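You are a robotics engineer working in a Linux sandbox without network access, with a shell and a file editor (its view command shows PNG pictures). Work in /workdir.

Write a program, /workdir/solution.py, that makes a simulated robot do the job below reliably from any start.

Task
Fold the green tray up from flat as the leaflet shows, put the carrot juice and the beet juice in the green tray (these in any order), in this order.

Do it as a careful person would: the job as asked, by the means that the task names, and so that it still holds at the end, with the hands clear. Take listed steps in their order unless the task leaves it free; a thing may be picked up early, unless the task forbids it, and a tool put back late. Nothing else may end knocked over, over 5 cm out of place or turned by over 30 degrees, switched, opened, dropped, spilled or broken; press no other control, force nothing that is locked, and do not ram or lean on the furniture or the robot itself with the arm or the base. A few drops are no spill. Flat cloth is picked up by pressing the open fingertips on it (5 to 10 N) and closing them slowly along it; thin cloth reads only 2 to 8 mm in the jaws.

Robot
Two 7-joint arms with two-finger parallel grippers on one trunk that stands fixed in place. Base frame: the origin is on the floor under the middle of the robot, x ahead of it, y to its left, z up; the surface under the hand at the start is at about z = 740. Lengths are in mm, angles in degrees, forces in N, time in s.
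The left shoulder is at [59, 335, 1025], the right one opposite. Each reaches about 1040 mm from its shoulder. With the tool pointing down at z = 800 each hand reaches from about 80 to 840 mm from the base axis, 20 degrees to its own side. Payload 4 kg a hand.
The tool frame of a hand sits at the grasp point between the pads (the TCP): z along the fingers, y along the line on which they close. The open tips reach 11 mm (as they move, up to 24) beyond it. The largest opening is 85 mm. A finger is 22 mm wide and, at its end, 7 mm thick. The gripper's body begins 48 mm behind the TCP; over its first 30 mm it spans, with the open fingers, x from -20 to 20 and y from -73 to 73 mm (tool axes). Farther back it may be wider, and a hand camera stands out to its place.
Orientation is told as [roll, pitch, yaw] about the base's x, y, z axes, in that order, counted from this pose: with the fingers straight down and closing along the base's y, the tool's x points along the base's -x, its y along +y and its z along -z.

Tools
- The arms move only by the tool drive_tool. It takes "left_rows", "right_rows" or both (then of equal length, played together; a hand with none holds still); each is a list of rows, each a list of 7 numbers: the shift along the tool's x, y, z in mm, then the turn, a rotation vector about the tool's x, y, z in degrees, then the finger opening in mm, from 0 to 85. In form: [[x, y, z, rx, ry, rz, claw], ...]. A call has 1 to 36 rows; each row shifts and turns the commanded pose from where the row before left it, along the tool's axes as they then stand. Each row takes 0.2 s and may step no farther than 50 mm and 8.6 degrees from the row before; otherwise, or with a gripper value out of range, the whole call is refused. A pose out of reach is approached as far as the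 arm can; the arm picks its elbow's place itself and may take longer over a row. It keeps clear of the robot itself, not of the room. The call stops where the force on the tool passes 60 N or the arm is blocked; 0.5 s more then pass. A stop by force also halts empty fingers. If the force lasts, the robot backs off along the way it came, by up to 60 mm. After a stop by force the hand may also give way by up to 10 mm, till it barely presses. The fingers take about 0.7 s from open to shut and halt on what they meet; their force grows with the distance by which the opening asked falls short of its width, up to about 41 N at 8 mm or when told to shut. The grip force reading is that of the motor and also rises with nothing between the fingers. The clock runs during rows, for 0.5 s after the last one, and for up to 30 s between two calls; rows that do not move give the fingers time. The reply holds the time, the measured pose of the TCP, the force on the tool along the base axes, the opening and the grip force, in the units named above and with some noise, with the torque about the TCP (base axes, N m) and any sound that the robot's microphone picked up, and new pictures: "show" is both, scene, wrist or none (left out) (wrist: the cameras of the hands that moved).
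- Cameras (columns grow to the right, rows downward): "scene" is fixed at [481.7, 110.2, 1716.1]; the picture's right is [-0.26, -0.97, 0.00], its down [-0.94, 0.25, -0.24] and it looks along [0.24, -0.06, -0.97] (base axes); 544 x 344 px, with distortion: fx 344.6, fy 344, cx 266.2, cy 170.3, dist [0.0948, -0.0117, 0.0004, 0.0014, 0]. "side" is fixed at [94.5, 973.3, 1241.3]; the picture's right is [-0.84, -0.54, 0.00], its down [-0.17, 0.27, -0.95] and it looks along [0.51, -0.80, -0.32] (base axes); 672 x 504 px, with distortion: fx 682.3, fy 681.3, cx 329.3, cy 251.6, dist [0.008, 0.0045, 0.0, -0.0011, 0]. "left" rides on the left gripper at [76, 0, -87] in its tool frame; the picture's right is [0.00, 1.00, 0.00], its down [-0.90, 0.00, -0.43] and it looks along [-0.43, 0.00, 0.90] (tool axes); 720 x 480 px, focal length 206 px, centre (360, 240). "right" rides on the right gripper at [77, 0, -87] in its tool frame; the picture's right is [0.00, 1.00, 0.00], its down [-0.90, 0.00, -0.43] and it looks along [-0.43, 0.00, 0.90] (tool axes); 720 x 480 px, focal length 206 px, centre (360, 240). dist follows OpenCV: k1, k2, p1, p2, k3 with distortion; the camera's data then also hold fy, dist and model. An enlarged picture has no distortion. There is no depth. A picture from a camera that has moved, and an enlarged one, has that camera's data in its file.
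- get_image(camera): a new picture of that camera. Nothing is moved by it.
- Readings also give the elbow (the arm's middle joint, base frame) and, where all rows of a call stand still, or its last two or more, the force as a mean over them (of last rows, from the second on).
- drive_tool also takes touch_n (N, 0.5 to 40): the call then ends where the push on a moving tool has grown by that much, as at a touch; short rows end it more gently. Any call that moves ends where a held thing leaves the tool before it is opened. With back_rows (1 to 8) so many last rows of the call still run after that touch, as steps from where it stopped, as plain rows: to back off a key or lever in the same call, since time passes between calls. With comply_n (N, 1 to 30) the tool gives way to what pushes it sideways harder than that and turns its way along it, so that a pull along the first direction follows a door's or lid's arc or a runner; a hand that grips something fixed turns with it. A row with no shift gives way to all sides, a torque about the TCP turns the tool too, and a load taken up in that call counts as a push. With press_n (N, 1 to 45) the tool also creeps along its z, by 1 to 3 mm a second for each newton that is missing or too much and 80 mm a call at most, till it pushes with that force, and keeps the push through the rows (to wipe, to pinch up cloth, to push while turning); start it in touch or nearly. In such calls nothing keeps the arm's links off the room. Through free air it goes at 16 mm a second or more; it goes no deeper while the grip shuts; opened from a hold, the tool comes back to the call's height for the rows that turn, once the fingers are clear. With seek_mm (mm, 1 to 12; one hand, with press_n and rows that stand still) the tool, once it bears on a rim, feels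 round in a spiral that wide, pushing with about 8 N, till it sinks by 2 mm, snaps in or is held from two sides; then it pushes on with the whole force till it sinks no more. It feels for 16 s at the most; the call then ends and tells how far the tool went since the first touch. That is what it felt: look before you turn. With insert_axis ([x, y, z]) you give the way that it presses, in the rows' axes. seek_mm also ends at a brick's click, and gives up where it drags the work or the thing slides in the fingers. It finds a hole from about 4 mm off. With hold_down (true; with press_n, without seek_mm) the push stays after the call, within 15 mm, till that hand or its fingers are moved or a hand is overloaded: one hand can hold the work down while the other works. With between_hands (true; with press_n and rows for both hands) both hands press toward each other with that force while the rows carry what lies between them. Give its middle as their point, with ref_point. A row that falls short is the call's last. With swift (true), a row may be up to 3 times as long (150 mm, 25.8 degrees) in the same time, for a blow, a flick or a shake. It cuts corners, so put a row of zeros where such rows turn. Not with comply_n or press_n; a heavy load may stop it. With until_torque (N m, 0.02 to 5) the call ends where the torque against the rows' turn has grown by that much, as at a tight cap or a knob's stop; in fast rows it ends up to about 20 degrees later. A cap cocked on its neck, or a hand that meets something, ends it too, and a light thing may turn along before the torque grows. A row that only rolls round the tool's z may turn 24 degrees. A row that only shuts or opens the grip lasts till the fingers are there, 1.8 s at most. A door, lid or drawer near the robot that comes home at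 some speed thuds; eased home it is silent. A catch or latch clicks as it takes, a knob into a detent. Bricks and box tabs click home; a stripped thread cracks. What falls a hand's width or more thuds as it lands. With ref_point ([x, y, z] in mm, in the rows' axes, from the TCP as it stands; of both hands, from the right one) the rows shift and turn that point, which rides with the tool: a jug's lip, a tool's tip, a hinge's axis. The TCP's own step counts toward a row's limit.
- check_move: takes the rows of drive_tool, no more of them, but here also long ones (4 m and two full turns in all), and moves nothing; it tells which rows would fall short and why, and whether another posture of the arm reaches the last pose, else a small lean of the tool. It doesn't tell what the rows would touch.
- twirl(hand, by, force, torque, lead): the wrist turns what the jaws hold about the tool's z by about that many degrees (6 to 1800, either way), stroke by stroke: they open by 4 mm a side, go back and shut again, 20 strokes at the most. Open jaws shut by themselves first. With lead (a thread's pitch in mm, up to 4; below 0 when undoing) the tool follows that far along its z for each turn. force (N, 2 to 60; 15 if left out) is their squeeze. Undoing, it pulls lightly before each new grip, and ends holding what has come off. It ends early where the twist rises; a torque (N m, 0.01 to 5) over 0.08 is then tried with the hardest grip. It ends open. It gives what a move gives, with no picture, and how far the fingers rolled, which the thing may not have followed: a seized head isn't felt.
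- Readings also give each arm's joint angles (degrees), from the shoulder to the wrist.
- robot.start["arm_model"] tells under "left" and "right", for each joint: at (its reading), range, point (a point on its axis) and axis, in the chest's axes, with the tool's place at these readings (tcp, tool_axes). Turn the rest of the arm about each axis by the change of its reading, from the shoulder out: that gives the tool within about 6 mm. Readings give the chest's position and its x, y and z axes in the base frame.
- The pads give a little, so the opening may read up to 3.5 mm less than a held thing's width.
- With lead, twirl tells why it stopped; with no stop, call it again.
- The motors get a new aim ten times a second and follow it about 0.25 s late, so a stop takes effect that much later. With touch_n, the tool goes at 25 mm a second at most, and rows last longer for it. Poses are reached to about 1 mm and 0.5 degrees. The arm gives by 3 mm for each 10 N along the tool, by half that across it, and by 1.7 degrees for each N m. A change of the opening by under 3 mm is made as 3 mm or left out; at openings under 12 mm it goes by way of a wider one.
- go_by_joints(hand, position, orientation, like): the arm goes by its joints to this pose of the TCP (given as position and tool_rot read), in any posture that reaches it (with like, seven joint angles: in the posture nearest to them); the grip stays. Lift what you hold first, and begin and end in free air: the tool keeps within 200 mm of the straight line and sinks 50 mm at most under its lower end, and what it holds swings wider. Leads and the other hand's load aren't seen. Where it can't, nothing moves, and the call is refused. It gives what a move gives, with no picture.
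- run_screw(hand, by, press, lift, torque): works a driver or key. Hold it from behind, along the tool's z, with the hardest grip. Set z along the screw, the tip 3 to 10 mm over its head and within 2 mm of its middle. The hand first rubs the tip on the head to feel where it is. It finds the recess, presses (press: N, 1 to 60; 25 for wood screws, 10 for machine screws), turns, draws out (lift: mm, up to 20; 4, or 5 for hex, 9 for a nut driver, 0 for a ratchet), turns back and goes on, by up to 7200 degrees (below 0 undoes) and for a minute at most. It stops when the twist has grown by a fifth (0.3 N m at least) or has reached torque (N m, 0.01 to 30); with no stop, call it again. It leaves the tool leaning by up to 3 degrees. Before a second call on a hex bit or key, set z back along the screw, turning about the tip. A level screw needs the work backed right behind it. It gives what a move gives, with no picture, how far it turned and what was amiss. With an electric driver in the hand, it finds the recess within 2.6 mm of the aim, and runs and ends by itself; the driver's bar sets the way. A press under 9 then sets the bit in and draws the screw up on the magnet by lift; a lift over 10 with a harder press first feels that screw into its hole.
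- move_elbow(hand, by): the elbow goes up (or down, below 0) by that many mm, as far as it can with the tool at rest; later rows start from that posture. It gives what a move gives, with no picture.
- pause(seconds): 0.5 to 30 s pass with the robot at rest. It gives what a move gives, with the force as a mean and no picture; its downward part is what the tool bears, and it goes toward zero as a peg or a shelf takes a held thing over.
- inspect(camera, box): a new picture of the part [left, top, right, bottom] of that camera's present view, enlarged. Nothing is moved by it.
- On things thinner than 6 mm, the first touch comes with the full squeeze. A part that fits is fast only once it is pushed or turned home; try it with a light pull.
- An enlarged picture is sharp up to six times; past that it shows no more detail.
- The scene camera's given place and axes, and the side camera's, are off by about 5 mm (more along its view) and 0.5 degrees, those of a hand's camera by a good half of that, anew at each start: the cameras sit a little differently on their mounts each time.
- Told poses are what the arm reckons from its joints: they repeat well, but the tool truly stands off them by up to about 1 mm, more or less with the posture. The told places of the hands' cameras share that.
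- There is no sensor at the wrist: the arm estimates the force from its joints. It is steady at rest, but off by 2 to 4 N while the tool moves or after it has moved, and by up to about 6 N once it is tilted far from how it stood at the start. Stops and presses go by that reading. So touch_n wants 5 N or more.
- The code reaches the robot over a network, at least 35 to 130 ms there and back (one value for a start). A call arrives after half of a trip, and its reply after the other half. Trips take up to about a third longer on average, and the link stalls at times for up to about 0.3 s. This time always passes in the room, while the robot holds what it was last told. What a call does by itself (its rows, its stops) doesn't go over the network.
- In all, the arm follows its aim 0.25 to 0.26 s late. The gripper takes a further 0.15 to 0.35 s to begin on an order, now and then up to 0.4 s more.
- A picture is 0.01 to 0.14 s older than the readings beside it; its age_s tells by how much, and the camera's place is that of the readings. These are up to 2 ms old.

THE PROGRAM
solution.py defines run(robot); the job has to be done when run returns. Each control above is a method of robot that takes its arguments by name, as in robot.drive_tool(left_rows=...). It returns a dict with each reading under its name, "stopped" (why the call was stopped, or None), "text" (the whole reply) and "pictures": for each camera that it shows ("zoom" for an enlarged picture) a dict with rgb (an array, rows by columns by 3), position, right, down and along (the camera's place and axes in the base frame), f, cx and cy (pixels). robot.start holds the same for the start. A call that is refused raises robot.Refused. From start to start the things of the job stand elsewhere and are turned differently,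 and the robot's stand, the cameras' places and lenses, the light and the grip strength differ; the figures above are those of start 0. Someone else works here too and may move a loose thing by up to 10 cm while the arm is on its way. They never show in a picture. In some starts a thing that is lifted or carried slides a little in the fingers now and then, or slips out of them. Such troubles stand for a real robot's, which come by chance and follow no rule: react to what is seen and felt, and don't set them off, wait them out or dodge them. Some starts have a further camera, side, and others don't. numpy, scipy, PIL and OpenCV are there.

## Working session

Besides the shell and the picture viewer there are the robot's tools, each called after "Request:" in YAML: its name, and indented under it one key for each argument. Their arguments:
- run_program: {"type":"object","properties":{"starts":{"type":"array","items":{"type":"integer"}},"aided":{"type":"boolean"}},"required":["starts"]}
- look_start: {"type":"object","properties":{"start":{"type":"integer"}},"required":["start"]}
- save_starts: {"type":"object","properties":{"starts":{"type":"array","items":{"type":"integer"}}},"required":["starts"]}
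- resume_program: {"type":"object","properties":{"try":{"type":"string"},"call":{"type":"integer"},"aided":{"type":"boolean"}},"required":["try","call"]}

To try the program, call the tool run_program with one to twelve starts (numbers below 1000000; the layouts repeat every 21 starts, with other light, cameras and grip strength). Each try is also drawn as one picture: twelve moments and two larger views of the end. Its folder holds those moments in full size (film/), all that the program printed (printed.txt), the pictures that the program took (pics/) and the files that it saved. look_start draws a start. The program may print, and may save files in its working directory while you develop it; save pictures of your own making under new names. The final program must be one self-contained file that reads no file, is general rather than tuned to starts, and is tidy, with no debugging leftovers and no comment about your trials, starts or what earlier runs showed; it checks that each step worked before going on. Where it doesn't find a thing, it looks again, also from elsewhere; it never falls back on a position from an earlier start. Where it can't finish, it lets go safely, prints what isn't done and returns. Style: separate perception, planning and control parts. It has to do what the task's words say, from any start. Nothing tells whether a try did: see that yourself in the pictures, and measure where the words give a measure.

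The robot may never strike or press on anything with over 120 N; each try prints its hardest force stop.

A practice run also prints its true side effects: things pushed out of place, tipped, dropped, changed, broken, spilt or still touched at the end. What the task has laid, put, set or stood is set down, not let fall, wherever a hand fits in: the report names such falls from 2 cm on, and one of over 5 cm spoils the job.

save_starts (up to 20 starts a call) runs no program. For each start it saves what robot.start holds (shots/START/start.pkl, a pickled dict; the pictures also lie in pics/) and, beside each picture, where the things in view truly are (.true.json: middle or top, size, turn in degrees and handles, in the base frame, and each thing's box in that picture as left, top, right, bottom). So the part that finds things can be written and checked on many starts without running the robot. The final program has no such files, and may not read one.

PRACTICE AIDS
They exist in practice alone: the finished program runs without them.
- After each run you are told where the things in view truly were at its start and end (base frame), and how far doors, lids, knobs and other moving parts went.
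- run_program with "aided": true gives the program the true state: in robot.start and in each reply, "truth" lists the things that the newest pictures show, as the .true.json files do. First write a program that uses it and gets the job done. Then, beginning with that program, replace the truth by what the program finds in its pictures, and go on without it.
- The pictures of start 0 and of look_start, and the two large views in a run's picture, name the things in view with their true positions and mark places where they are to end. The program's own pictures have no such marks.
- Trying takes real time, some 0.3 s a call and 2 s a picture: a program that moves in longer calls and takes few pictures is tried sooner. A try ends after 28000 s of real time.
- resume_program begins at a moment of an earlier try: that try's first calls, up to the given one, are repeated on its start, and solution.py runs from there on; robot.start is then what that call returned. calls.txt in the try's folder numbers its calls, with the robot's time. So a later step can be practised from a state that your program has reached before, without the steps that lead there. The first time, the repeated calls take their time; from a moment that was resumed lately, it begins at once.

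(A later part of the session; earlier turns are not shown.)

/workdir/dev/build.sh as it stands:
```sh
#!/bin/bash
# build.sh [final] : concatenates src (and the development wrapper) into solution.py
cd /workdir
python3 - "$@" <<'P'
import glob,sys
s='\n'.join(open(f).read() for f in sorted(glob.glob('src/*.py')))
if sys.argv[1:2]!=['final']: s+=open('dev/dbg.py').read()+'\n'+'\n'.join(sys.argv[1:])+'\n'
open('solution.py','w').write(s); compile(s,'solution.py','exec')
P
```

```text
truly, at the end (base frame, mm): green tray middle [547.0, 117.0, 741.0], turned -82.0 degrees; carrot juice middle [554.0, 71.0, 808.0], turned -10.0 degrees; green tray inside top [551.0, 118.0, 742.0], turned -82.0 degrees; beet juice middle [542.0, 161.0, 808.0], turned -169.0 degrees; green tray left wall top middle [534.0, 205.0, 793.0], turned to 89.3 degrees (shut 90.0, open 0.0); green tray left front ear middle [503.0, 201.0, 766.0], turned to 89.5 degrees (shut 90.0, open 0.0); wiper cage middle [575.0, -363.0, 765.0], turned -90.0 degrees; green tray left outer wall middle [534.0, 207.0, 767.0], turned to 89.5 degrees (shut 90.0, open 0.0); green tray left inner wall middle [535.0, 202.0, 767.0], turned to 89.9 degrees (shut 90.0, open 0.0); green tray left back ear middle [566.0, 209.0, 766.0], turned to 89.5 degrees (shut 90.0, open 0.0); green tray front wall middle [491.0, 109.0, 767.0], turned to 89.4 degrees (shut 90.0, open 0.0); juicing bowl middle [640.0, -229.0, 776.0], turned 0.0 degrees; green tray back wall middle [602.0, 125.0, 767.0], turned to 89.2 degrees (shut 90.0, open 0.0); cone strainer middle [706.0, -362.0, 768.0], turned -90.0 degrees; green tray right wall top middle [559.0, 29.0, 793.0], turned to 88.5 degrees (shut 90.0, open 0.0); motor base middle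 [615.0, -602.0, 822.0], turned -90.0 degrees
truly, parts that move: green tray left inner wall turns from 90 (shut) to 0 (open) degrees: -0 at the start, -1.1 to 104.6 on the way, 89.9 at the end; green tray left wall top turns from 90 (shut) to 0 (open) degrees: -0 at the start, -0.7 to 103 on the way, 89.3 at the end; green tray left outer wall turns from 90 (shut) to 0 (open) degrees: 0 at the start, 0 to 90.5 on the way, 89.5 at the end; green tray left front ear turns from 90 (shut) to 0 (open) degrees: -0 at the start, -76.1 to 160.4 on the way, 89.5 at the end; green tray left back ear turns from 90 (shut) to 0 (open) degrees: 0 at the start, -75 to 162.5 on the way, 89.5 at the end; green tray right front ear turns from 90 (shut) to 0 (open) degrees: -0 at the start, -76.1 to 167.3 on the way, 89.5 at the end; green tray front wall turns from 90 (shut) to 0 (open) degrees: -0 at the start, -0 to 164.8 on the way, 89.4 at the end; green tray right inner wall turns from 90 (shut) to 0 (open) degrees: -0 at the start, -0 to 106.2 on the way, 90.7 at the end
Could not lock the right end yet: stopped in row 6 (left hand): the force on the tool passed its limit at 60 N (the readings are from after the stop); the commanded pose is now the measured one.
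Could not lock the right end yet: the fingers bear on something.
Could not lock the right end yet: the fingers bear on something.
The tray is folded and holds both juices.

start 106: the program ran to its end; ended at 688 s after 367 calls; force stops 0; side effects: none; picture: runs/047_start106/film.png
truly, at the start (base frame, mm): green tray middle [674.0, -51.0, 741.0], turned -76.0 degrees; carrot juice middle [856.0, 5.0, 806.0], turned 82.0 degrees; green tray inside top [678.0, -50.0, 742.0], turned -76.0 degrees; beet juice middle [811.0, -260.0, 806.0], turned 156.0 degrees; green tray left inner wall middle [633.0, 117.0, 741.0], turned to -0.0 degrees (shut 90.0, open 0.0); green tray left front ear middle [569.0, 40.0, 741.0], turned to -0.0 degrees (shut 90.0, open 0.0); green tray left wall top middle [640.0, 90.0, 741.0], turned to -0.0 degrees (shut 90.0, open 0.0); green tray left outer wall middle [647.0, 63.0, 741.0], turned to 0.0 degrees (shut 90.0, open 0.0); green tray right front ear middle [623.0, -179.0, 741.0], turned to -0.0 degrees (shut 90.0, open 0.0); juicing bowl middle [640.0, -379.0, 776.0], turned 0.0 degrees; green tray left back ear middle [726.0, 78.0, 741.0], turned to 0.0 degrees (shut 90.0, open 0.0); green tray front wall middle [594.0, -70.0, 741.0], turned to -0.0 degrees (shut 90.0, open 0.0); green tray right wall top middle [709.0, -192.0, 741.0], turned to -0.0 degrees (shut 90.0, open 0.0); green tray right inner wall middle [715.0, -219.0, 741.0], turned to -0.0 degrees (shut 90.0, open 0.0); green tray right outer wall middle [702.0, -164.0, 741.0], turned to 0.0 degrees (shut 90.0, open 0.0); wiper cage middle [575.0, -513.0, 765.0], turned -90.0 degrees
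truly, at the end (base frame, mm): green tray middle [547.0, 42.0, 741.0], turned -101.0 degrees; carrot juice middle [554.0, 89.0, 808.0], turned 83.0 degrees; green tray inside top [551.0, 41.0, 742.0], turned -101.0 degrees; beet juice middle [539.0, -2.0, 808.0], turned 157.0 degrees; green tray left wall top middle [563.0, 129.0, 793.0], turned to 88.5 degrees (shut 90.0, open 0.0); green tray left front ear middle [532.0, 135.0, 766.0], turned to 89.5 degrees (shut 90.0, open 0.0); wiper cage middle [575.0, -513.0, 765.0], turned -90.0 degrees; green tray left outer wall middle [564.0, 132.0, 767.0], turned to 89.5 degrees (shut 90.0, open 0.0); juicing bowl middle [640.0, -379.0, 776.0], turned 0.0 degrees; green tray left inner wall middle [563.0, 127.0, 768.0], turned to 90.7 degrees (shut 90.0, open 0.0); green tray left back ear middle [595.0, 123.0, 766.0], turned to 89.5 degrees (shut 90.0, open 0.0); green tray right wall top middle [531.0, -45.0, 793.0], turned to 88.4 degrees (shut 90.0, open 0.0); green tray front wall middle [492.0, 53.0, 767.0], turned to 89.4 degrees (shut 90.0, open 0.0); green tray right front ear middle [499.0, -39.0, 766.0], turned to 89.5 degrees (shut 90.0, open 0.0); green tray right outer wall middle [530.0, -47.0, 767.0], turned to 89.5 degrees (shut 90.0, open 0.0); green tray right inner wall middle [531.0, -42.0, 768.0], turned to 90.8 degrees (shut 90.0, open 0.0)
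truly, parts that move: green tray left inner wall turns from 90 (shut) to 0 (open) degrees: -0 at the start, -0 to 104.9 on the way, 90.7 at the end; green tray left front ear turns from 90 (shut) to 0 (open) degrees: -0 at the start, -77.3 to 161.2 on the way, 89.5 at the end; green tray left wall top turns from 90 (shut) to 0 (open) degrees: -0 at the start, -0 to 102.5 on the way, 88.5 at the end; green tray left outer wall turns from 90 (shut) to 0 (open) degrees: 0 at the start, 0 to 90.4 on the way, 89.5 at the end; green tray right front ear turns from 90 (shut) to 0 (open) degrees: -0 at the start, -77.3 to 163 on the way, 89.5 at the end; green tray left back ear turns from 90 (shut) to 0 (open) degrees: 0 at the start, -74.8 to 160.6 on the way, 89.5 at the end; green tray front wall turns from 90 (shut) to 0 (open) degrees: -0 at the start, -0 to 165.3 on the way, 89.4 at the end; green tray right wall top turns from 90 (shut) to 0 (open) degrees: -0 at the start, -0 to 103.9 on the way, 88.4 at the end
Could not put the juice in the tray yet: stopped in row 9 (right hand): the held thing left the tool; the commanded pose is now the measured one.
The tray is folded and holds both juices.

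start 107: the program ran to its end; ended at 712 s after 362 calls; force stops 0; side effects: none; picture: runs/047_start107/film.png
truly, at the start (base frame, mm): green tray middle [570.0, -16.0, 741.0], turned -35.0 degrees; carrot juice middle [671.0, 207.0, 806.0], turned -88.0 degrees; green tray inside top [573.0, -13.0, 742.0], turned -35.0 degrees; beet juice middle [849.0, -43.0, 806.0], turned -91.0 degrees; green tray left back ear middle [523.0, 114.0, 741.0], turned to 0.0 degrees (shut 90.0, open 0.0); green tray left inner wall middle [428.0, 82.0, 741.0], turned to -0.0 degrees (shut 90.0, open 0.0); green tray left wall top middle [451.0, 66.0, 741.0], turned to -0.0 degrees (shut 90.0, open 0.0); green tray left outer wall middle [474.0, 50.0, 741.0], turned to 0.0 degrees (shut 90.0, open 0.0); green tray back wall middle [617.0, 51.0, 741.0], turned to -0.0 degrees (shut 90.0, open 0.0); green tray front wall middle [524.0, -84.0, 741.0], turned to -0.0 degrees (shut 90.0, open 0.0); green tray left front ear middle [432.0, -18.0, 741.0], turned to -0.0 degrees (shut 90.0, open 0.0); green tray right front ear middle [617.0, -147.0, 741.0], turned to -0.0 degrees (shut 90.0, open 0.0); green tray right back ear middle [709.0, -14.0, 741.0], turned to 0.0 degrees (shut 90.0, open 0.0); green tray right outer wall middle [666.0, -83.0, 741.0], turned to 0.0 degrees (shut 90.0, open 0.0); green tray right wall top middle [690.0, -99.0, 741.0], turned to -0.0 degrees (shut 90.0, open 0.0); card tray leaflet middle [889.0, 252.0, 873.0], turned -47.0 degrees
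truly, at the end (base frame, mm): green tray middle [543.0, 5.0, 741.0], turned -34.0 degrees; carrot juice middle [581.0, -22.0, 808.0], turned -88.0 degrees; green tray inside top [545.0, 8.0, 742.0], turned -34.0 degrees; beet juice middle [504.0, 32.0, 808.0], turned -91.0 degrees; green tray left wall top middle [469.0, 55.0, 793.0], turned to 88.7 degrees (shut 90.0, open 0.0); green tray left back ear middle [487.0, 81.0, 766.0], turned to 89.5 degrees (shut 90.0, open 0.0); green tray left outer wall middle [467.0, 56.0, 767.0], turned to 89.5 degrees (shut 90.0, open 0.0); green tray left inner wall middle [472.0, 53.0, 767.0], turned to 90.5 degrees (shut 90.0, open 0.0); green tray left front ear middle [452.0, 29.0, 765.0], turned to 89.5 degrees (shut 90.0, open 0.0); green tray front wall middle [511.0, -41.0, 767.0], turned to 90.6 degrees (shut 90.0, open 0.0); green tray back wall middle [574.0, 52.0, 767.0], turned to 89.4 degrees (shut 90.0, open 0.0); green tray right front ear middle [598.0, -71.0, 765.0], turned to 89.5 degrees (shut 90.0, open 0.0); green tray right wall top middle [616.0, -45.0, 793.0], turned to 88.4 degrees (shut 90.0, open 0.0); green tray right inner wall middle [614.0, -43.0, 768.0], turned to 90.8 degrees (shut 90.0, open 0.0); green tray right outer wall middle [618.0, -46.0, 767.0], turned to 89.5 degrees (shut 90.0, open 0.0)
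truly, parts that move: green tray left back ear turns from 90 (shut) to 0 (open) degrees: 0 at the start, -76.6 to 161.1 on the way, 89.5 at the end; green tray left inner wall turns from 90 (shut) to 0 (open) degrees: -0 at the start, -0 to 105.3 on the way, 90.5 at the end; green tray left wall top turns from 90 (shut) to 0 (open) degrees: -0 at the start, -0 to 104.1 on the way, 88.7 at the end; green tray left outer wall turns from 90 (shut) to 0 (open) degrees: 0 at the start, 0 to 90.5 on the way, 89.5 at the end; green tray back wall turns from 90 (shut) to 0 (open) degrees: -0 at the start, -0 to 165 on the way, 89.4 at the end; green tray front wall turns from 90 (shut) to 0 (open) degrees: -0 at the start, -0 to 165.4 on the way, 90.6 at the end; green tray left front ear turns from 90 (shut) to 0 (open) degrees: -0 at the start, -77.7 to 162.1 on the way, 89.5 at the end; green tray right front ear turns from 90 (shut) to 0 (open) degrees: -0 at the start, -77.7 to 172 on the way, 89.5 at the end
The tray is folded and holds both juices.

start 108: the program ran to its end; ended at 658 s after 364 calls; force stops 0; side effects: none; picture: runs/047_start108/film.png
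truly, at the start (base frame, mm): green tray middle [623.0, 99.0, 741.0], turned 95.0 degrees; carrot juice middle [794.0, 194.0, 806.0], turned -31.0 degrees; green tray inside top [619.0, 99.0, 742.0], turned 95.0 degrees; beet juice middle [860.0, 27.0, 806.0], turned 107.0 degrees; green tray right back ear middle [533.0, 205.0, 741.0], turned to -0.0 degrees (shut 90.0, open 0.0); green tray right inner wall middle [608.0, 272.0, 741.0], turned to -0.0 degrees (shut 90.0, open 0.0); green tray right wall top middle [611.0, 244.0, 741.0], turned to -0.0 degrees (shut 90.0, open 0.0); green tray right outer wall middle [613.0, 216.0, 741.0], turned to 0.0 degrees (shut 90.0, open 0.0); green tray back wall middle [541.0, 92.0, 741.0], turned to -0.0 degrees (shut 90.0, open 0.0); green tray right front ear middle [694.0, 218.0, 741.0], turned to -0.0 degrees (shut 90.0, open 0.0); green tray left back ear middle [552.0, -20.0, 741.0], turned to 0.0 degrees (shut 90.0, open 0.0); green tray front wall middle [705.0, 106.0, 741.0], turned to -0.0 degrees (shut 90.0, open 0.0); juicing bowl middle [640.0, -229.0, 776.0], turned 0.0 degrees; green tray left inner wall middle [637.0, -73.0, 741.0], turned to -0.0 degrees (shut 90.0, open 0.0); green tray left wall top middle [635.0, -46.0, 741.0], turned to -0.0 degrees (shut 90.0, open 0.0); wiper cage middle [575.0, -363.0, 765.0], turned -90.0 degrees
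truly, at the end (base frame, mm): green tray middle [566.0, 125.0, 741.0], turned 85.0 degrees; carrot juice middle [570.0, 172.0, 808.0], turned -32.0 degrees; green tray inside top [562.0, 125.0, 742.0], turned 85.0 degrees; beet juice middle [563.0, 80.0, 808.0], turned 112.0 degrees; green tray right wall top middle [573.0, 213.0, 793.0], turned to 89.1 degrees (shut 90.0, open 0.0); wiper cage middle [575.0, -363.0, 765.0], turned -90.0 degrees; green tray right back ear middle [542.0, 216.0, 766.0], turned to 89.5 degrees (shut 90.0, open 0.0); green tray right outer wall middle [574.0, 215.0, 767.0], turned to 89.5 degrees (shut 90.0, open 0.0); green tray right inner wall middle [573.0, 210.0, 767.0], turned to 90.1 degrees (shut 90.0, open 0.0); green tray back wall middle [509.0, 130.0, 767.0], turned to 89.4 degrees (shut 90.0, open 0.0); green tray right front ear middle [605.0, 210.0, 766.0], turned to 89.5 degrees (shut 90.0, open 0.0); juicing bowl middle [640.0, -229.0, 776.0], turned 0.0 degrees; cone strainer middle [706.0, -362.0, 768.0], turned -90.0 degrees; green tray front wall middle [622.0, 120.0, 767.0], turned to 89.4 degrees (shut 90.0, open 0.0); green tray left wall top middle [558.0, 36.0, 793.0], turned to 88.9 degrees (shut 90.0, open 0.0); green tray left back ear middle [526.0, 39.0, 766.0], turned to 89.5 degrees (shut 90.0, open 0.0)
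truly, parts that move: green tray right back ear turns from 90 (shut) to 0 (open) degrees: -0 at the start, -75.7 to 161.6 on the way, 89.5 at the end; green tray right inner wall turns from 90 (shut) to 0 (open) degrees: -0 at the start, -0 to 106.6 on the way, 90.1 at the end; green tray right wall top turns from 90 (shut) to 0 (open) degrees: -0 at the start, -0 to 103.7 on the way, 89.1 at the end; green tray right outer wall turns from 90 (shut) to 0 (open) degrees: 0 at the start, 0 to 90.4 on the way, 89.5 at the end; green tray back wall turns from 90 (shut) to 0 (open) degrees: -0 at the start, -0 to 164.7 on the way, 89.4 at the end; green tray right front ear turns from 90 (shut) to 0 (open) degrees: -0 at the start, -74.9 to 160.4 on the way, 89.5 at the end; green tray left back ear turns from 90 (shut) to 0 (open) degrees: 0 at the start, -75.7 to 172 on the way, 89.5 at the end; green tray front wall turns from 90 (shut) to 0 (open) degrees: -0 at the start, -0 to 164.3 on the way, 89.4 at the end
The tray is folded and holds both juices.

start 109: the program ran to its end; ended at 686 s after 378 calls; force stops 0; side effects: none; picture: runs/047_start109/film.png
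truly, at the start (base frame, mm): green tray middle [451.0, -17.0, 741.0], turned -35.0 degrees; carrot juice middle [553.0, 92.0, 806.0], turned -153.0 degrees; green tray inside top [454.0, -14.0, 742.0], turned -35.0 degrees; beet juice middle [662.0, -4.0, 806.0], turned -166.0 degrees; green tray right front ear middle [497.0, -148.0, 741.0], turned to -0.0 degrees (shut 90.0, open 0.0); green tray right wall top middle [570.0, -101.0, 741.0], turned to -0.0 degrees (shut 90.0, open 0.0); green tray right outer wall middle [547.0, -85.0, 741.0], turned to 0.0 degrees (shut 90.0, open 0.0); green tray right inner wall middle [593.0, -117.0, 741.0], turned to -0.0 degrees (shut 90.0, open 0.0); green tray front wall middle [404.0, -84.0, 741.0], turned to -0.0 degrees (shut 90.0, open 0.0); green tray right back ear middle [590.0, -17.0, 741.0], turned to 0.0 degrees (shut 90.0, open 0.0); green tray back wall middle [499.0, 50.0, 741.0], turned to -0.0 degrees (shut 90.0, open 0.0); juicing bowl middle [721.0, -311.0, 776.0], turned 45.0 degrees; green tray left back ear middle [406.0, 113.0, 741.0], turned to 0.0 degrees (shut 90.0, open 0.0); green tray left front ear middle [313.0, -18.0, 741.0], turned to -0.0 degrees (shut 90.0, open 0.0); green tray left outer wall middle [356.0, 50.0, 741.0], turned to 0.0 degrees (shut 90.0, open 0.0); card tray leaflet middle [786.0, 167.0, 873.0], turned -51.0 degrees
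truly, at the end (base frame, mm): green tray middle [415.0, -114.0, 741.0], turned -53.0 degrees; carrot juice middle [387.0, -75.0, 808.0], turned -153.0 degrees; green tray inside top [419.0, -112.0, 742.0], turned -53.0 degrees; beet juice middle [443.0, -151.0, 808.0], turned -175.0 degrees; green tray right wall top middle [469.0, -185.0, 793.0], turned to 88.5 degrees (shut 90.0, open 0.0); green tray right front ear middle [444.0, -204.0, 766.0], turned to 89.5 degrees (shut 90.0, open 0.0); green tray right outer wall middle [470.0, -187.0, 767.0], turned to 89.5 degrees (shut 90.0, open 0.0); green tray right inner wall middle [467.0, -183.0, 768.0], turned to 90.7 degrees (shut 90.0, open 0.0); green tray front wall middle [371.0, -148.0, 767.0], turned to 89.4 degrees (shut 90.0, open 0.0); green tray right back ear middle [494.0, -166.0, 766.0], turned to 89.5 degrees (shut 90.0, open 0.0); green tray back wall middle [460.0, -80.0, 767.0], turned to 89.4 degrees (shut 90.0, open 0.0); green tray left wall top middle [362.0, -43.0, 793.0], turned to 89.5 degrees (shut 90.0, open 0.0); green tray left front ear middle [337.0, -63.0, 766.0], turned to 89.5 degrees (shut 90.0, open 0.0); green tray left inner wall middle [364.0, -46.0, 767.0], turned to 89.7 degrees (shut 90.0, open 0.0); green tray left outer wall middle [361.0, -42.0, 767.0], turned to 89.5 degrees (shut 90.0, open 0.0); green tray left back ear middle [387.0, -24.0, 766.0], turned to 89.5 degrees (shut 90.0, open 0.0)
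truly, parts that move: green tray right front ear turns from 90 (shut) to 0 (open) degrees: -0 at the start, -75.6 to 169.1 on the way, 89.5 at the end; green tray right wall top turns from 90 (shut) to 0 (open) degrees: -0 at the start, -0 to 104.2 on the way, 88.5 at the end; green tray right outer wall turns from 90 (shut) to 0 (open) degrees: 0 at the start, 0 to 90.5 on the way, 89.5 at the end; green tray right inner wall turns from 90 (shut) to 0 (open) degrees: -0 at the start, -0 to 106.5 on the way, 90.7 at the end; green tray front wall turns from 90 (shut) to 0 (open) degrees: -0 at the start, -0 to 164.6 on the way, 89.4 at the end; green tray right back ear turns from 90 (shut) to 0 (open) degrees: 0 at the start, -79.3 to 172 on the way, 89.5 at the end; green tray back wall turns from 90 (shut) to 0 (open) degrees: -0 at the start, -0 to 165.2 on the way, 89.4 at the end; green tray left back ear turns from 90 (shut) to 0 (open) degrees: 0 at the start, -79.3 to 164.1 on the way, 89.5 at the end
The tray is folded and holds both juices.

start 110: the program ran to its end; ended at 775 s after 380 calls; force stops 0; side effects: none; picture: runs/047_start110/film.png
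truly, at the start (base frame, mm): green tray middle [636.0, 166.0, 741.0], turned -122.0 degrees; carrot juice middle [855.0, 172.0, 806.0], turned 116.0 degrees; green tray inside top [640.0, 164.0, 742.0], turned -122.0 degrees; beet juice middle [808.0, 44.0, 806.0], turned -64.0 degrees; green tray left front ear middle [628.0, 304.0, 741.0], turned to -0.0 degrees (shut 90.0, open 0.0); green tray front wall middle [567.0, 209.0, 741.0], turned to -0.0 degrees (shut 90.0, open 0.0); green tray left outer wall middle [698.0, 265.0, 741.0], turned to 0.0 degrees (shut 90.0, open 0.0); green tray left wall top middle [713.0, 289.0, 741.0], turned to -0.0 degrees (shut 90.0, open 0.0); green tray left inner wall middle [728.0, 313.0, 741.0], turned to -0.0 degrees (shut 90.0, open 0.0); green tray right inner wall middle [545.0, 19.0, 741.0], turned to -0.0 degrees (shut 90.0, open 0.0); green tray right front ear middle [509.0, 112.0, 741.0], turned to -0.0 degrees (shut 90.0, open 0.0); green tray right wall top middle [560.0, 42.0, 741.0], turned to -0.0 degrees (shut 90.0, open 0.0); green tray right outer wall middle [575.0, 66.0, 741.0], turned to 0.0 degrees (shut 90.0, open 0.0); green tray left back ear middle [764.0, 219.0, 741.0], turned to 0.0 degrees (shut 90.0, open 0.0); green tray back wall middle [706.0, 122.0, 741.0], turned to -0.0 degrees (shut 90.0, open 0.0); green tray right back ear middle [645.0, 27.0, 741.0], turned to 0.0 degrees (shut 90.0, open 0.0)
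truly, at the end (base frame, mm): green tray middle [599.0, 123.0, 741.0], turned -141.0 degrees; carrot juice middle [563.0, 95.0, 808.0], turned 121.0 degrees; green tray inside top [602.0, 120.0, 742.0], turned -141.0 degrees; beet juice middle [636.0, 154.0, 808.0], turned -64.0 degrees; wiper cage middle [575.0, -363.0, 765.0], turned -90.0 degrees; green tray front wall middle [564.0, 166.0, 767.0], turned to 89.4 degrees (shut 90.0, open 0.0); green tray right front ear middle [510.0, 91.0, 766.0], turned to 89.5 degrees (shut 90.0, open 0.0); green tray right wall top middle [530.0, 67.0, 793.0], turned to 88.4 degrees (shut 90.0, open 0.0); juicing bowl middle [640.0, -229.0, 776.0], turned 0.0 degrees; green tray left front ear middle [648.0, 203.0, 766.0], turned to 89.5 degrees (shut 90.0, open 0.0); green tray left wall top middle [668.0, 179.0, 793.0], turned to 88.6 degrees (shut 90.0, open 0.0); green tray right inner wall middle [533.0, 68.0, 768.0], turned to 90.8 degrees (shut 90.0, open 0.0); green tray right outer wall middle [529.0, 65.0, 767.0], turned to 89.5 degrees (shut 90.0, open 0.0); green tray left inner wall middle [666.0, 177.0, 768.0], turned to 90.6 degrees (shut 90.0, open 0.0); cone strainer middle [706.0, -362.0, 768.0], turned -90.0 degrees; green tray left outer wall middle [670.0, 180.0, 767.0], turned to 89.5 degrees (shut 90.0, open 0.0)
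truly, parts that move: green tray left front ear turns from 90 (shut) to 0 (open) degrees: -0 at the start, -76.4 to 161.5 on the way, 89.5 at the end; green tray front wall turns from 90 (shut) to 0 (open) degrees: -0 at the start, -0 to 165 on the way, 89.4 at the end; green tray left outer wall turns from 90 (shut) to 0 (open) degrees: 0 at the start, 0 to 90.5 on the way, 89.5 at the end; green tray left wall top turns from 90 (shut) to 0 (open) degrees: -0 at the start, -0 to 103.4 on the way, 88.6 at the end; green tray left inner wall turns from 90 (shut) to 0 (open) degrees: -0 at the start, -0 to 106.1 on the way, 90.6 at the end; green tray right inner wall turns from 90 (shut) to 0 (open) degrees: -0 at the start, -0 to 107.7 on the way, 90.8 at the end; green tray right front ear turns from 90 (shut) to 0 (open) degrees: -0 at the start, -76.4 to 172 on the way, 89.5 at the end; green tray right wall top turns from 90 (shut) to 0 (open) degrees: -0 at the start, -0 to 103.5 on the way, 88.4 at the end
The tray is folded and holds both juices.

start 111: the program ran to its end; ended at 725 s after 406 calls; force stops 0; side effects: none; picture: runs/047_start111/film.png
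truly, at the start (base frame, mm): green tray middle [649.0, 159.0, 741.0], turned -111.0 degrees; carrot juice middle [865.0, 149.0, 806.0], turned -55.0 degrees; green tray inside top [652.0, 157.0, 742.0], turned -111.0 degrees; beet juice middle [875.0, 15.0, 806.0], turned 28.0 degrees; juicing bowl middle [640.0, -229.0, 776.0], turned 0.0 degrees; green tray left front ear middle [613.0, 293.0, 741.0], turned to -0.0 degrees (shut 90.0, open 0.0); green tray right inner wall middle [588.0, -3.0, 741.0], turned to -0.0 degrees (shut 90.0, open 0.0); wiper cage middle [575.0, -363.0, 765.0], turned -90.0 degrees; green tray right wall top middle [597.0, 23.0, 741.0], turned to -0.0 degrees (shut 90.0, open 0.0); green tray front wall middle [572.0, 188.0, 741.0], turned to -0.0 degrees (shut 90.0, open 0.0); green tray right outer wall middle [607.0, 49.0, 741.0], turned to 0.0 degrees (shut 90.0, open 0.0); green tray left wall top middle [700.0, 295.0, 741.0], turned to -0.0 degrees (shut 90.0, open 0.0); green tray left inner wall middle [710.0, 321.0, 741.0], turned to -0.0 degrees (shut 90.0, open 0.0); green tray left outer wall middle [690.0, 268.0, 741.0], turned to 0.0 degrees (shut 90.0, open 0.0); green tray right front ear middle [534.0, 82.0, 741.0], turned to -0.0 degrees (shut 90.0, open 0.0); green tray right back ear middle [684.0, 25.0, 741.0], turned to 0.0 degrees (shut 90.0, open 0.0)
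truly, at the end (base frame, mm): green tray middle [552.0, 110.0, 741.0], turned -86.0 degrees; carrot juice middle [549.0, 156.0, 808.0], turned -75.0 degrees; green tray inside top [556.0, 110.0, 742.0], turned -86.0 degrees; beet juice middle [555.0, 63.0, 808.0], turned 27.0 degrees; green tray left wall top middle [546.0, 199.0, 793.0], turned to 88.7 degrees (shut 90.0, open 0.0); green tray left front ear middle [514.0, 196.0, 766.0], turned to 89.5 degrees (shut 90.0, open 0.0); wiper cage middle [575.0, -363.0, 765.0], turned -90.0 degrees; green tray left outer wall middle [546.0, 201.0, 767.0], turned to 89.5 degrees (shut 90.0, open 0.0); green tray left inner wall middle [546.0, 196.0, 768.0], turned to 90.5 degrees (shut 90.0, open 0.0); green tray left back ear middle [577.0, 201.0, 765.0], turned to 89.5 degrees (shut 90.0, open 0.0); green tray front wall middle [496.0, 106.0, 767.0], turned to 89.4 degrees (shut 90.0, open 0.0); juicing bowl middle [640.0, -229.0, 776.0], turned 0.0 degrees; green tray back wall middle [608.0, 114.0, 767.0], turned to 90.6 degrees (shut 90.0, open 0.0); cone strainer middle [706.0, -362.0, 768.0], turned -90.0 degrees; motor base middle [615.0, -602.0, 822.0], turned -90.0 degrees; green tray right wall top middle [558.0, 22.0, 793.0], turned to 88.9 degrees (shut 90.0, open 0.0)
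truly, parts that move: green tray left front ear turns from 90 (shut) to 0 (open) degrees: -0 at the start, -76.2 to 163.8 on the way, 89.5 at the end; green tray right inner wall turns from 90 (shut) to 0 (open) degrees: -0 at the start, -0 to 106 on the way, 90.3 at the end; green tray right wall top turns from 90 (shut) to 0 (open) degrees: -0 at the start, -0 to 103.8 on the way, 88.9 at the end; green tray front wall turns from 90 (shut) to 0 (open) degrees: -0 at the start, -0.2 to 164.8 on the way, 89.4 at the end; green tray right outer wall turns from 90 (shut) to 0 (open) degrees: 0 at the start, 0 to 90.5 on the way, 89.5 at the end; green tray left wall top turns from 90 (shut) to 0 (open) degrees: -0 at the start, -0 to 104.1 on the way, 88.7 at the end; green tray left inner wall turns from 90 (shut) to 0 (open) degrees: -0 at the start, -0 to 106.2 on the way, 90.5 at the end; green tray left outer wall turns from 90 (shut) to 0 (open) degrees: 0 at the start, 0 to 90.5 on the way, 89.5 at the end
The tray is folded and holds both juices.
```

View /workdir/runs/047_start105/film.png

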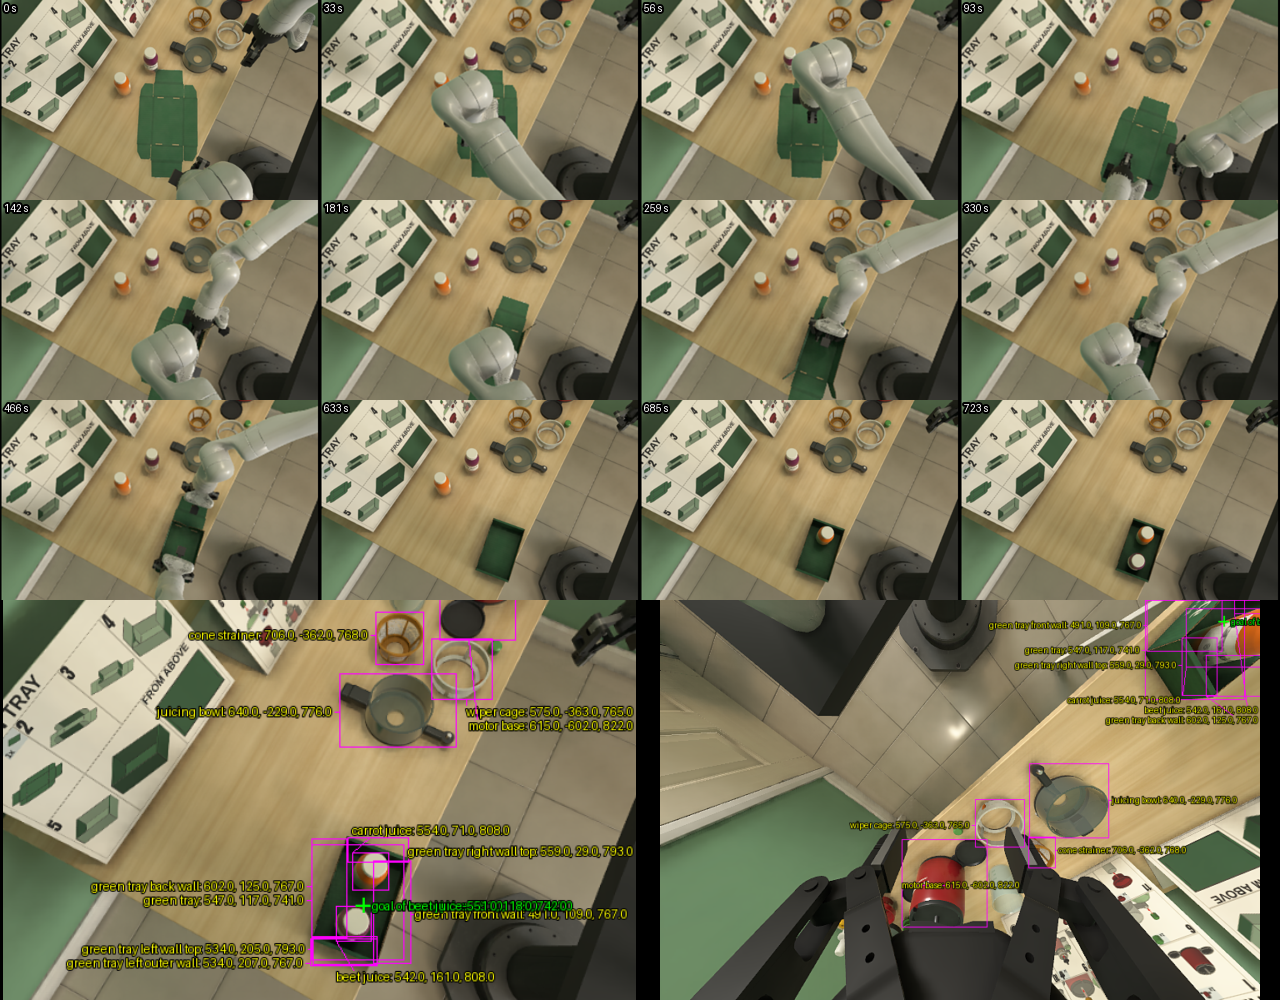

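```bash
cd /workdir; cp solution.py dev/final_047.py; ls runs/047_start105 runs/047_start105/film; grep -n -i "stop\|limit" runs/047_start105/calls.txt | cut -c1-260 | head -20; ls runs/047_start105/pics | wc -l
```

```text
runs/047_start105:
calls.txt
film
film.png
pics
printed.txt
solution.py

runs/047_start105/film:
00_0s.png
01_33s.png
02_56s.png
03_93s.png
04_142s.png
05_181s.png
06_259s.png
07_330s.png
08_466s.png
09_633s.png
10_685s.png
11_723s.png
204
```

```bash
cd /workdir; cat runs/047_start105/printed.txt; sed -n '1,3p' runs/047_start105/calls.txt | cut -c1-300; awk 'NR>=262 && NR<=345' runs/047_start105/calls.txt | cut -c1-150
```

```text
Could not lock the right end yet: stopped in row 6 (left hand): the force on the tool passed its limit at 60 N (the readings are from after the stop); the commanded pose is now the measured one.
Could not lock the right end yet: the fingers bear on something.
Could not lock the right end yet: the fingers bear on something.
The tray is folded and holds both juices.
1 2.7 s go_by_joints
2 3.7 s drive_tool
3 5.8 s drive_tool
262 455.8 s inspect
263 456.0 s get_image
264 456.1 s get_image
265 457.4 s drive_tool
266 459.3 s drive_tool
267 461.5 s drive_tool
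268 462.7 s drive_tool
269 465.5 s drive_tool
270 466.7 s drive_tool
271 469.6 s drive_tool
272 473.2 s drive_tool
273 476.0 s drive_tool
274 478.6 s drive_tool
275 480.0 s drive_tool
276 481.1 s drive_tool
277 481.2 s inspect
278 481.3 s get_image
279 481.5 s get_image
280 487.8 s go_by_joints
281 489.4 s drive_tool
282 491.6 s drive_tool
283 493.8 s drive_tool
284 496.5 s drive_tool
285 498.5 s drive_tool
286 499.8 s drive_tool
287 501.7 s drive_tool
288 502.9 s drive_tool
289 504.2 s drive_tool
290 505.4 s drive_tool
291 507.4 s drive_tool
292 508.6 s drive_tool
293 510.3 s drive_tool
294 512.0 s drive_tool
295 513.5 s drive_tool
296 514.8 s drive_tool
297 516.3 s drive_tool
298 517.8 s drive_tool
299 520.5 s drive_tool
300 522.5 s drive_tool
301 524.2 s drive_tool
302 526.1 s drive_tool
303 527.4 s drive_tool
304 529.7 s drive_tool
305 531.0 s drive_tool
306 531.1 s inspect
307 531.2 s get_image
308 531.4 s get_image
309 542.8 s go_by_joints
310 543.8 s drive_tool
311 545.2 s drive_tool
312 546.6 s drive_tool
313 549.3 s drive_tool
314 551.3 s drive_tool
315 552.5 s drive_tool
316 554.3 s drive_tool
317 555.5 s drive_tool
318 557.3 s drive_tool
319 558.7 s drive_tool
320 558.8 s inspect
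321 558.9 s get_image
322 559.1 s get_image
323 560.9 s drive_tool
324 562.1 s drive_tool
325 563.8 s drive_tool
326 567.4 s drive_tool
327 570.8 s drive_tool
328 572.0 s drive_tool
329 573.4 s drive_tool
330 574.6 s drive_tool
331 575.5 s drive_tool
332 576.7 s drive_tool
333 578.4 s drive_tool
334 580.9 s drive_tool
335 584.3 s drive_tool
336 586.3 s drive_tool
337 588.1 s drive_tool
338 589.5 s drive_tool
339 589.6 s inspect
340 589.7 s get_image
341 589.9 s get_image
342 601.0 s go_by_joints
343 602.0 s drive_tool
344 603.9 s drive_tool
345 605.7 s drive_tool
```

```bash
cd /workdir; ls runs/047_start105/pics | awk -F_ '$1>=255 && $1<=345' | grep png | tr '\n' ' '; cat dev/mont.py; dev/build.sh "FORCE=True"
```

```text
270_zoom.png 271_left.png 272_right.png 283_zoom.png 284_left.png 285_right.png 294_zoom.png 295_left.png 301_zoom.png 302_left.png 303_right.png 317_zoom.png 318_left.png 319_right.png import sys,glob
from PIL import Image,ImageDraw
# mont.py out cols width files...
out=sys.argv[1]; cols=int(sys.argv[2]); w=int(sys.argv[3]); fs=sys.argv[4:]
ims=[Image.open(f).convert('RGB') for f in fs]
ims=[i.resize((w,int(i.height*w/i.width)),Image.LANCZOS) for i in ims]
h=max(i.height for i in ims); rows=(len(ims)+cols-1)//cols
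M=Image.new('RGB',(w*cols,h*rows))
for k,(i,f) in enumerate(zip(ims,fs)):
    ImageDraw.Draw(i).text((3,3),f.split('/')[-1],fill=(255,255,0)); M.paste(i,((k%cols)*w,(k//cols)*h))
M.save(out)
```

Request:
run_program:
  starts: [105]
  aided: true

```text
start 105: the program ran to its end; ended at 620 s after 356 calls; force stops 0; side effects: none; picture: runs/048_start105/film.png
truly, at the start (base frame, mm): green tray middle [631.0, 41.0, 741.0], turned -64.0 degrees; carrot juice middle [831.0, 12.0, 806.0], turned -10.0 degrees; green tray inside top [635.0, 43.0, 742.0], turned -64.0 degrees; beet juice middle [784.0, -115.0, 807.0], turned -164.0 degrees; green tray left inner wall middle [556.0, 197.0, 741.0], turned to -0.0 degrees (shut 90.0, open 0.0); green tray left wall top middle [568.0, 172.0, 741.0], turned to -0.0 degrees (shut 90.0, open 0.0); green tray left outer wall middle [580.0, 147.0, 741.0], turned to 0.0 degrees (shut 90.0, open 0.0); green tray left front ear middle [510.0, 108.0, 741.0], turned to -0.0 degrees (shut 90.0, open 0.0); juicing bowl middle [640.0, -229.0, 776.0], turned 0.0 degrees; green tray left back ear middle [654.0, 178.0, 741.0], turned to 0.0 degrees (shut 90.0, open 0.0); wiper cage middle [575.0, -363.0, 765.0], turned -90.0 degrees; green tray right front ear middle [608.0, -95.0, 741.0], turned to -0.0 degrees (shut 90.0, open 0.0); green tray front wall middle [557.0, 6.0, 741.0], turned to -0.0 degrees (shut 90.0, open 0.0); green tray right inner wall middle [706.0, -115.0, 741.0], turned to -0.0 degrees (shut 90.0, open 0.0); green tray right wall top middle [694.0, -90.0, 741.0], turned to -0.0 degrees (shut 90.0, open 0.0); green tray right outer wall middle [682.0, -64.0, 741.0], turned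 to 0.0 degrees (shut 90.0, open 0.0)
truly, at the end (base frame, mm): green tray middle [548.0, 120.0, 741.0], turned -81.0 degrees; carrot juice middle [558.0, 75.0, 808.0], turned -10.0 degrees; green tray inside top [552.0, 121.0, 742.0], turned -81.0 degrees; beet juice middle [541.0, 164.0, 808.0], turned -170.0 degrees; green tray left wall top middle [534.0, 208.0, 793.0], turned to 89.5 degrees (shut 90.0, open 0.0); green tray left front ear middle [502.0, 202.0, 766.0], turned to 89.5 degrees (shut 90.0, open 0.0); wiper cage middle [575.0, -363.0, 765.0], turned -90.0 degrees; green tray left outer wall middle [533.0, 210.0, 767.0], turned to 89.5 degrees (shut 90.0, open 0.0); green tray left inner wall middle [534.0, 205.0, 767.0], turned to 89.7 degrees (shut 90.0, open 0.0); green tray left back ear middle [565.0, 213.0, 766.0], turned to 89.5 degrees (shut 90.0, open 0.0); green tray front wall middle [492.0, 111.0, 767.0], turned to 89.4 degrees (shut 90.0, open 0.0); juicing bowl middle [640.0, -229.0, 776.0], turned 0.0 degrees; green tray back wall middle [604.0, 129.0, 767.0], turned to 89.4 degrees (shut 90.0, open 0.0); cone strainer middle [706.0, -362.0, 768.0], turned -90.0 degrees; green tray right wall top middle [562.0, 32.0, 793.0], turned to 88.6 degrees (shut 90.0, open 0.0); motor base middle [615.0, -602.0, 822.0], turned -90.0 degrees
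truly, parts that move: green tray left inner wall turns from 90 (shut) to 0 (open) degrees: -0 at the start, -0.8 to 107.3 on the way, 89.7 at the end; green tray left wall top turns from 90 (shut) to 0 (open) degrees: -0 at the start, -0.4 to 103 on the way, 89.5 at the end; green tray left outer wall turns from 90 (shut) to 0 (open) degrees: 0 at the start, 0 to 90.5 on the way, 89.5 at the end; green tray left front ear turns from 90 (shut) to 0 (open) degrees: -0 at the start, -76.4 to 161 on the way, 89.5 at the end; green tray left back ear turns from 90 (shut) to 0 (open) degrees: 0 at the start, -75 to 164.1 on the way, 89.5 at the end; green tray right front ear turns from 90 (shut) to 0 (open) degrees: -0 at the start, -76.4 to 161.5 on the way, 89.5 at the end; green tray front wall turns from 90 (shut) to 0 (open) degrees: -0 at the start, -0.1 to 164.9 on the way, 89.4 at the end; green tray right inner wall turns from 90 (shut) to 0 (open) degrees: -0 at the start, -0 to 106.4 on the way, 90.6 at the end
The tray is folded and holds both juices.
```

```bash
cd /workdir; ls runs/047_start105/pics | grep png | tail -50 | tr '\n' ' '; grep -n "inspect" runs/047_start105/calls.txt | tail -16 | cut -d: -f2 | tr '\n' ';'; grep -A12 "raise the right" runs/048_start105/log.txt | cut -c1-200
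```

```text
221_zoom.png 222_left.png 223_right.png 239_zoom.png 240_left.png 241_right.png 252_zoom.png 253_left.png 254_right.png 270_zoom.png 271_left.png 272_right.png 283_zoom.png 284_left.png 285_right.png 294_zoom.png 295_left.png 301_zoom.png 302_left.png 303_right.png 317_zoom.png 318_left.png 319_right.png 348_zoom.png 349_left.png 350_right.png 363_zoom.png 364_left.png 365_right.png 383_zoom.png 384_left.png 385_right.png 397_zoom.png 398_left.png 399_right.png 406_scene.png 410_zoom.png 411_right.png 413_zoom.png 414_right.png 419_zoom.png 420_left.png 429_scene.png 433_zoom.png 434_left.png 436_zoom.png 437_left.png 442_zoom.png 443_right.png 452_scene.png 216 385.2 s inspect;233 409.4 s inspect;245 427.8 s inspect;255 443.9 s inspect;262 455.8 s inspect;277 481.2 s inspect;306 531.1 s inspect;320 558.8 s inspect;339 589.6 s inspect;352 618.6 s inspect;365 650.8 s inspect;368 652.5 s inspect;374 661.5 s inspect;387 692.0 s inspect;390 694.5 s inspect;396 705.1 s inspect;[238|410] raise the right end r [-1  0]  m14
[239|413]   STOP stopped in row 3 (right hand): the held thing left the tool; the commanded pose is now the
[270|464]  tray 0.97 [549.9 120.8 -80.9] err[1.9 0.8 0.1] ROW=35/41 RWT=4/1 RIW=4/1
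[270|464]   F 5,24 5,2 5,-1 5,3 4,1 2,-1 1,0 1,1
[270|464] lock the right end r [ 0 -1]  m14
[288|495]  tray 0.99 [549.1 119.8 -80.9] err[ 1.1 -0.2  0.1] RFE=90/90 ROW=90/90 RWT=87/84 RIW=92/95
[288|495]   F 2,0 2,2 1,2 1,1 1,1 2,1 3,1 4,4
[288|495] seat the right end r [ 0 -1]  m14
[295|511]   TEXT heard: click, click
[300|514]  tray 0.94 [550.7 119.8 -80.8] err[ 2.7 -0.2  0.2] RWT=87/89 RIW=92/91
[300|514]   F 1,1 1,1 5,5 1,-0
[303|522]   STOP stopped in row 3 (left hand): the held thing left the tool; the commanded pose is now the 
[307|528] pick carrot Grasp(hand='right', angle=np.float64(180.0), lean=np.float64(45.0), camera=1)
```

```bash
cd /workdir/runs/047_start105/pics; python3 /workdir/dev/mont.py /workdir/m.png 3 520 301_zoom.png 302_left.png 303_right.png 317_zoom.png 318_left.png 319_right.png 348_zoom.png 349_left.png 350_right.png 363_zoom.png 364_left.png 365_right.png
```

```text
(no output)
```

View /workdir/m.png

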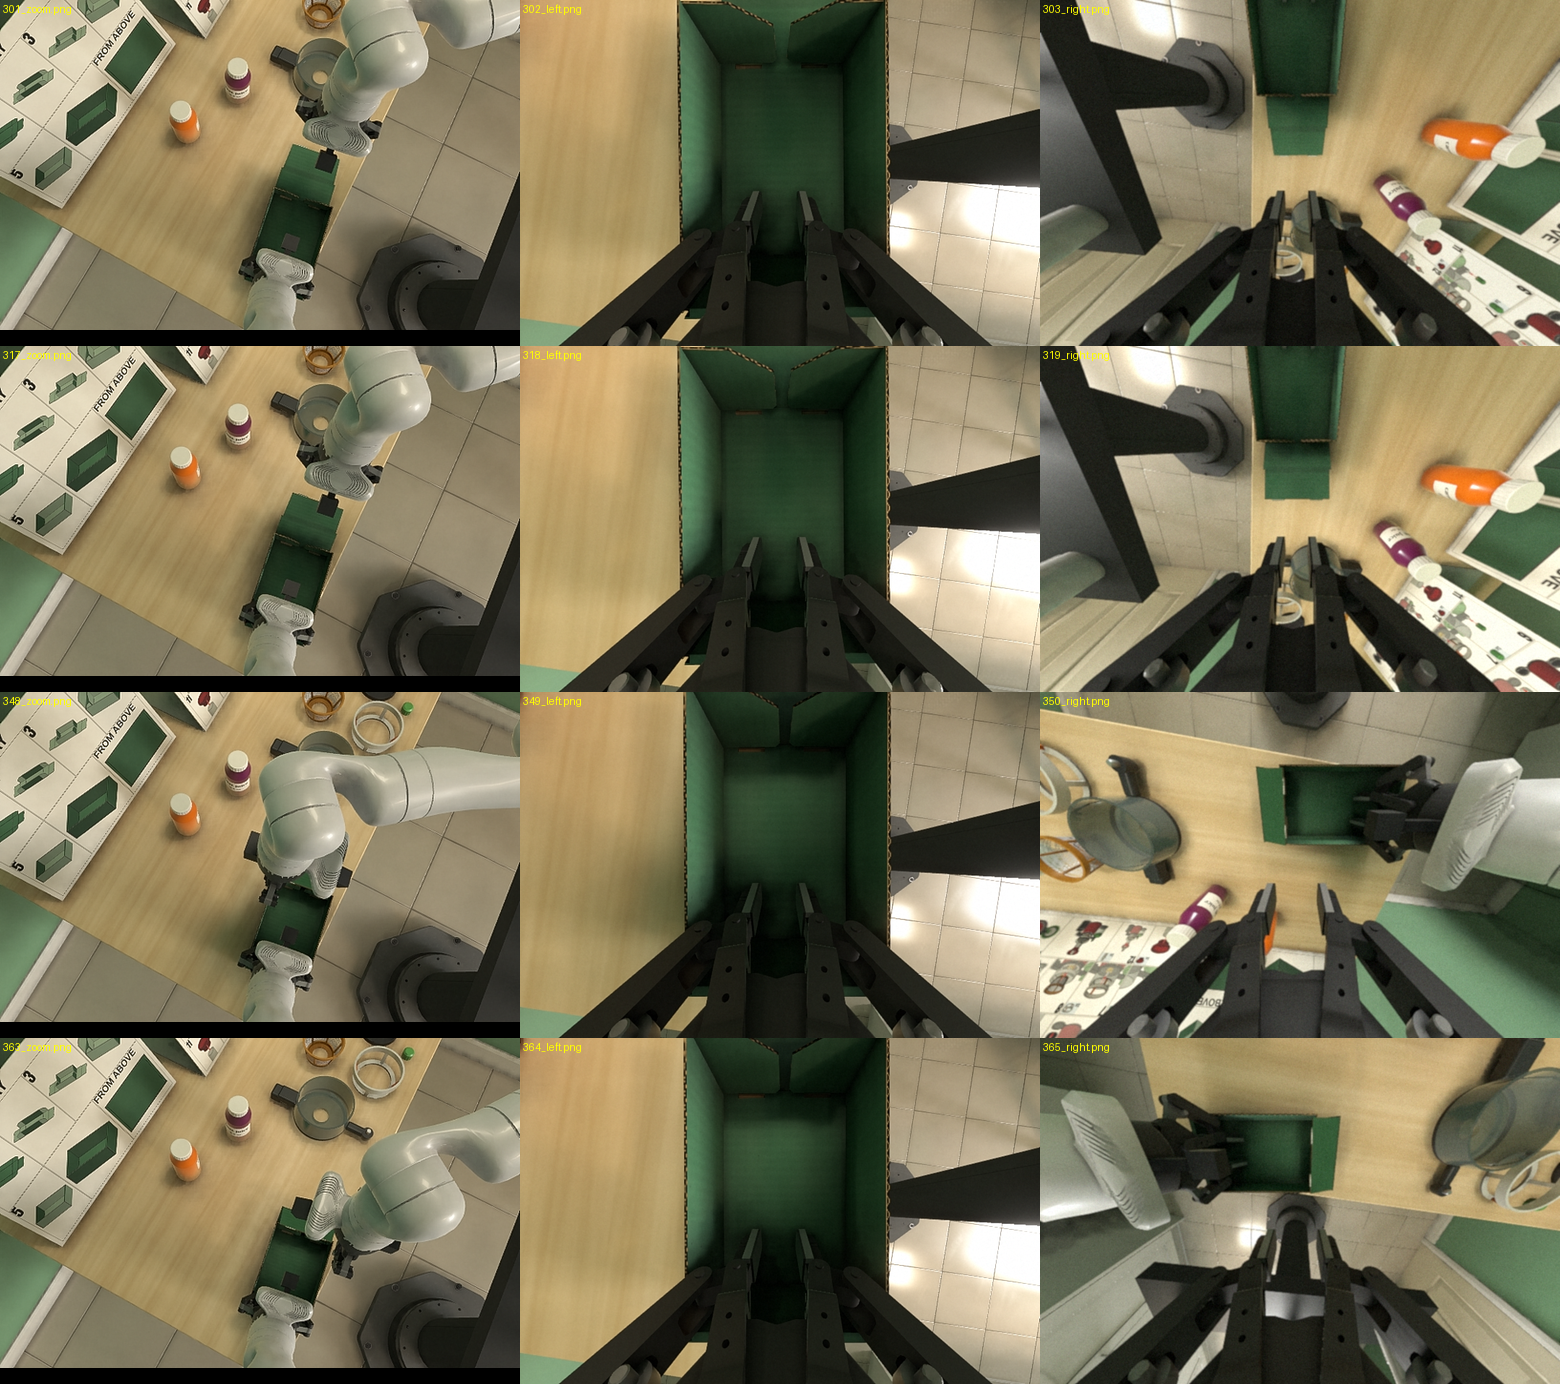

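```bash
cd /workdir; awk 'NR>=214 && NR<=262' runs/047_start105/calls.txt | tr '\n' ';'; cd runs/047_start105/pics; python3 /workdir/dev/mont.py /workdir/m.png 3 520 252_zoom.png 253_left.png 254_right.png 270_zoom.png 271_left.png 272_right.png 283_zoom.png 284_left.png 285_right.png 294_zoom.png 295_left.png; cat 294_zoom.json | head -c 600
```

```text
214 384.1 s drive_tool;215 385.1 s drive_tool;216 385.2 s inspect;217 385.4 s get_image;218 385.5 s get_image;219 387.4 s drive_tool;220 388.9 s drive_tool;221 390.4 s drive_tool;222 392.7 s drive_tool;223 394.7 s drive_tool;224 395.9 s drive_tool;225 397.1 s drive_tool;226 398.4 s drive_tool;227 399.6 s drive_tool;228 400.8 s drive_tool;229 404.2 s drive_tool;230 406.3 s drive_tool;231 408.0 s drive_tool;232 409.3 s drive_tool;233 409.4 s inspect;234 409.6 s get_image;235 409.7 s get_image;236 412.2 s drive_tool;237 413.2 s drive_tool;238 415.8 s drive_tool;239 416.8 s drive_tool;240 419.2 s drive_tool;241 422.3 s drive_tool;242 424.7 s drive_tool;243 426.4 s drive_tool;244 427.7 s drive_tool;245 427.8 s inspect;246 427.9 s get_image;247 428.1 s get_image;248 429.8 s drive_tool;249 432.2 s drive_tool;250 436.2 s go_by_joints;251 437.2 s drive_tool;252 441.6 s go_by_joints;253 442.8 s drive_tool;254 443.8 s drive_tool;255 443.9 s inspect;256 444.1 s get_image;257 445.3 s drive_tool;258 448.5 s drive_tool;259 450.3 s drive_tool;260 454.2 s go_by_joints;261 455.7 s drive_tool;262 455.8 s inspect;{"position": [591.9, 227.1, 1703.1], "right": [-0.8763, -0.4818, 0.0], "down": [-0.4633, 0.8426, -0.2745], "along": [0.1323, -0.2405, -0.9616], "f": 501.8, "cx": 257.9, "cy": 157.1, "age_s": 0.099}
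```

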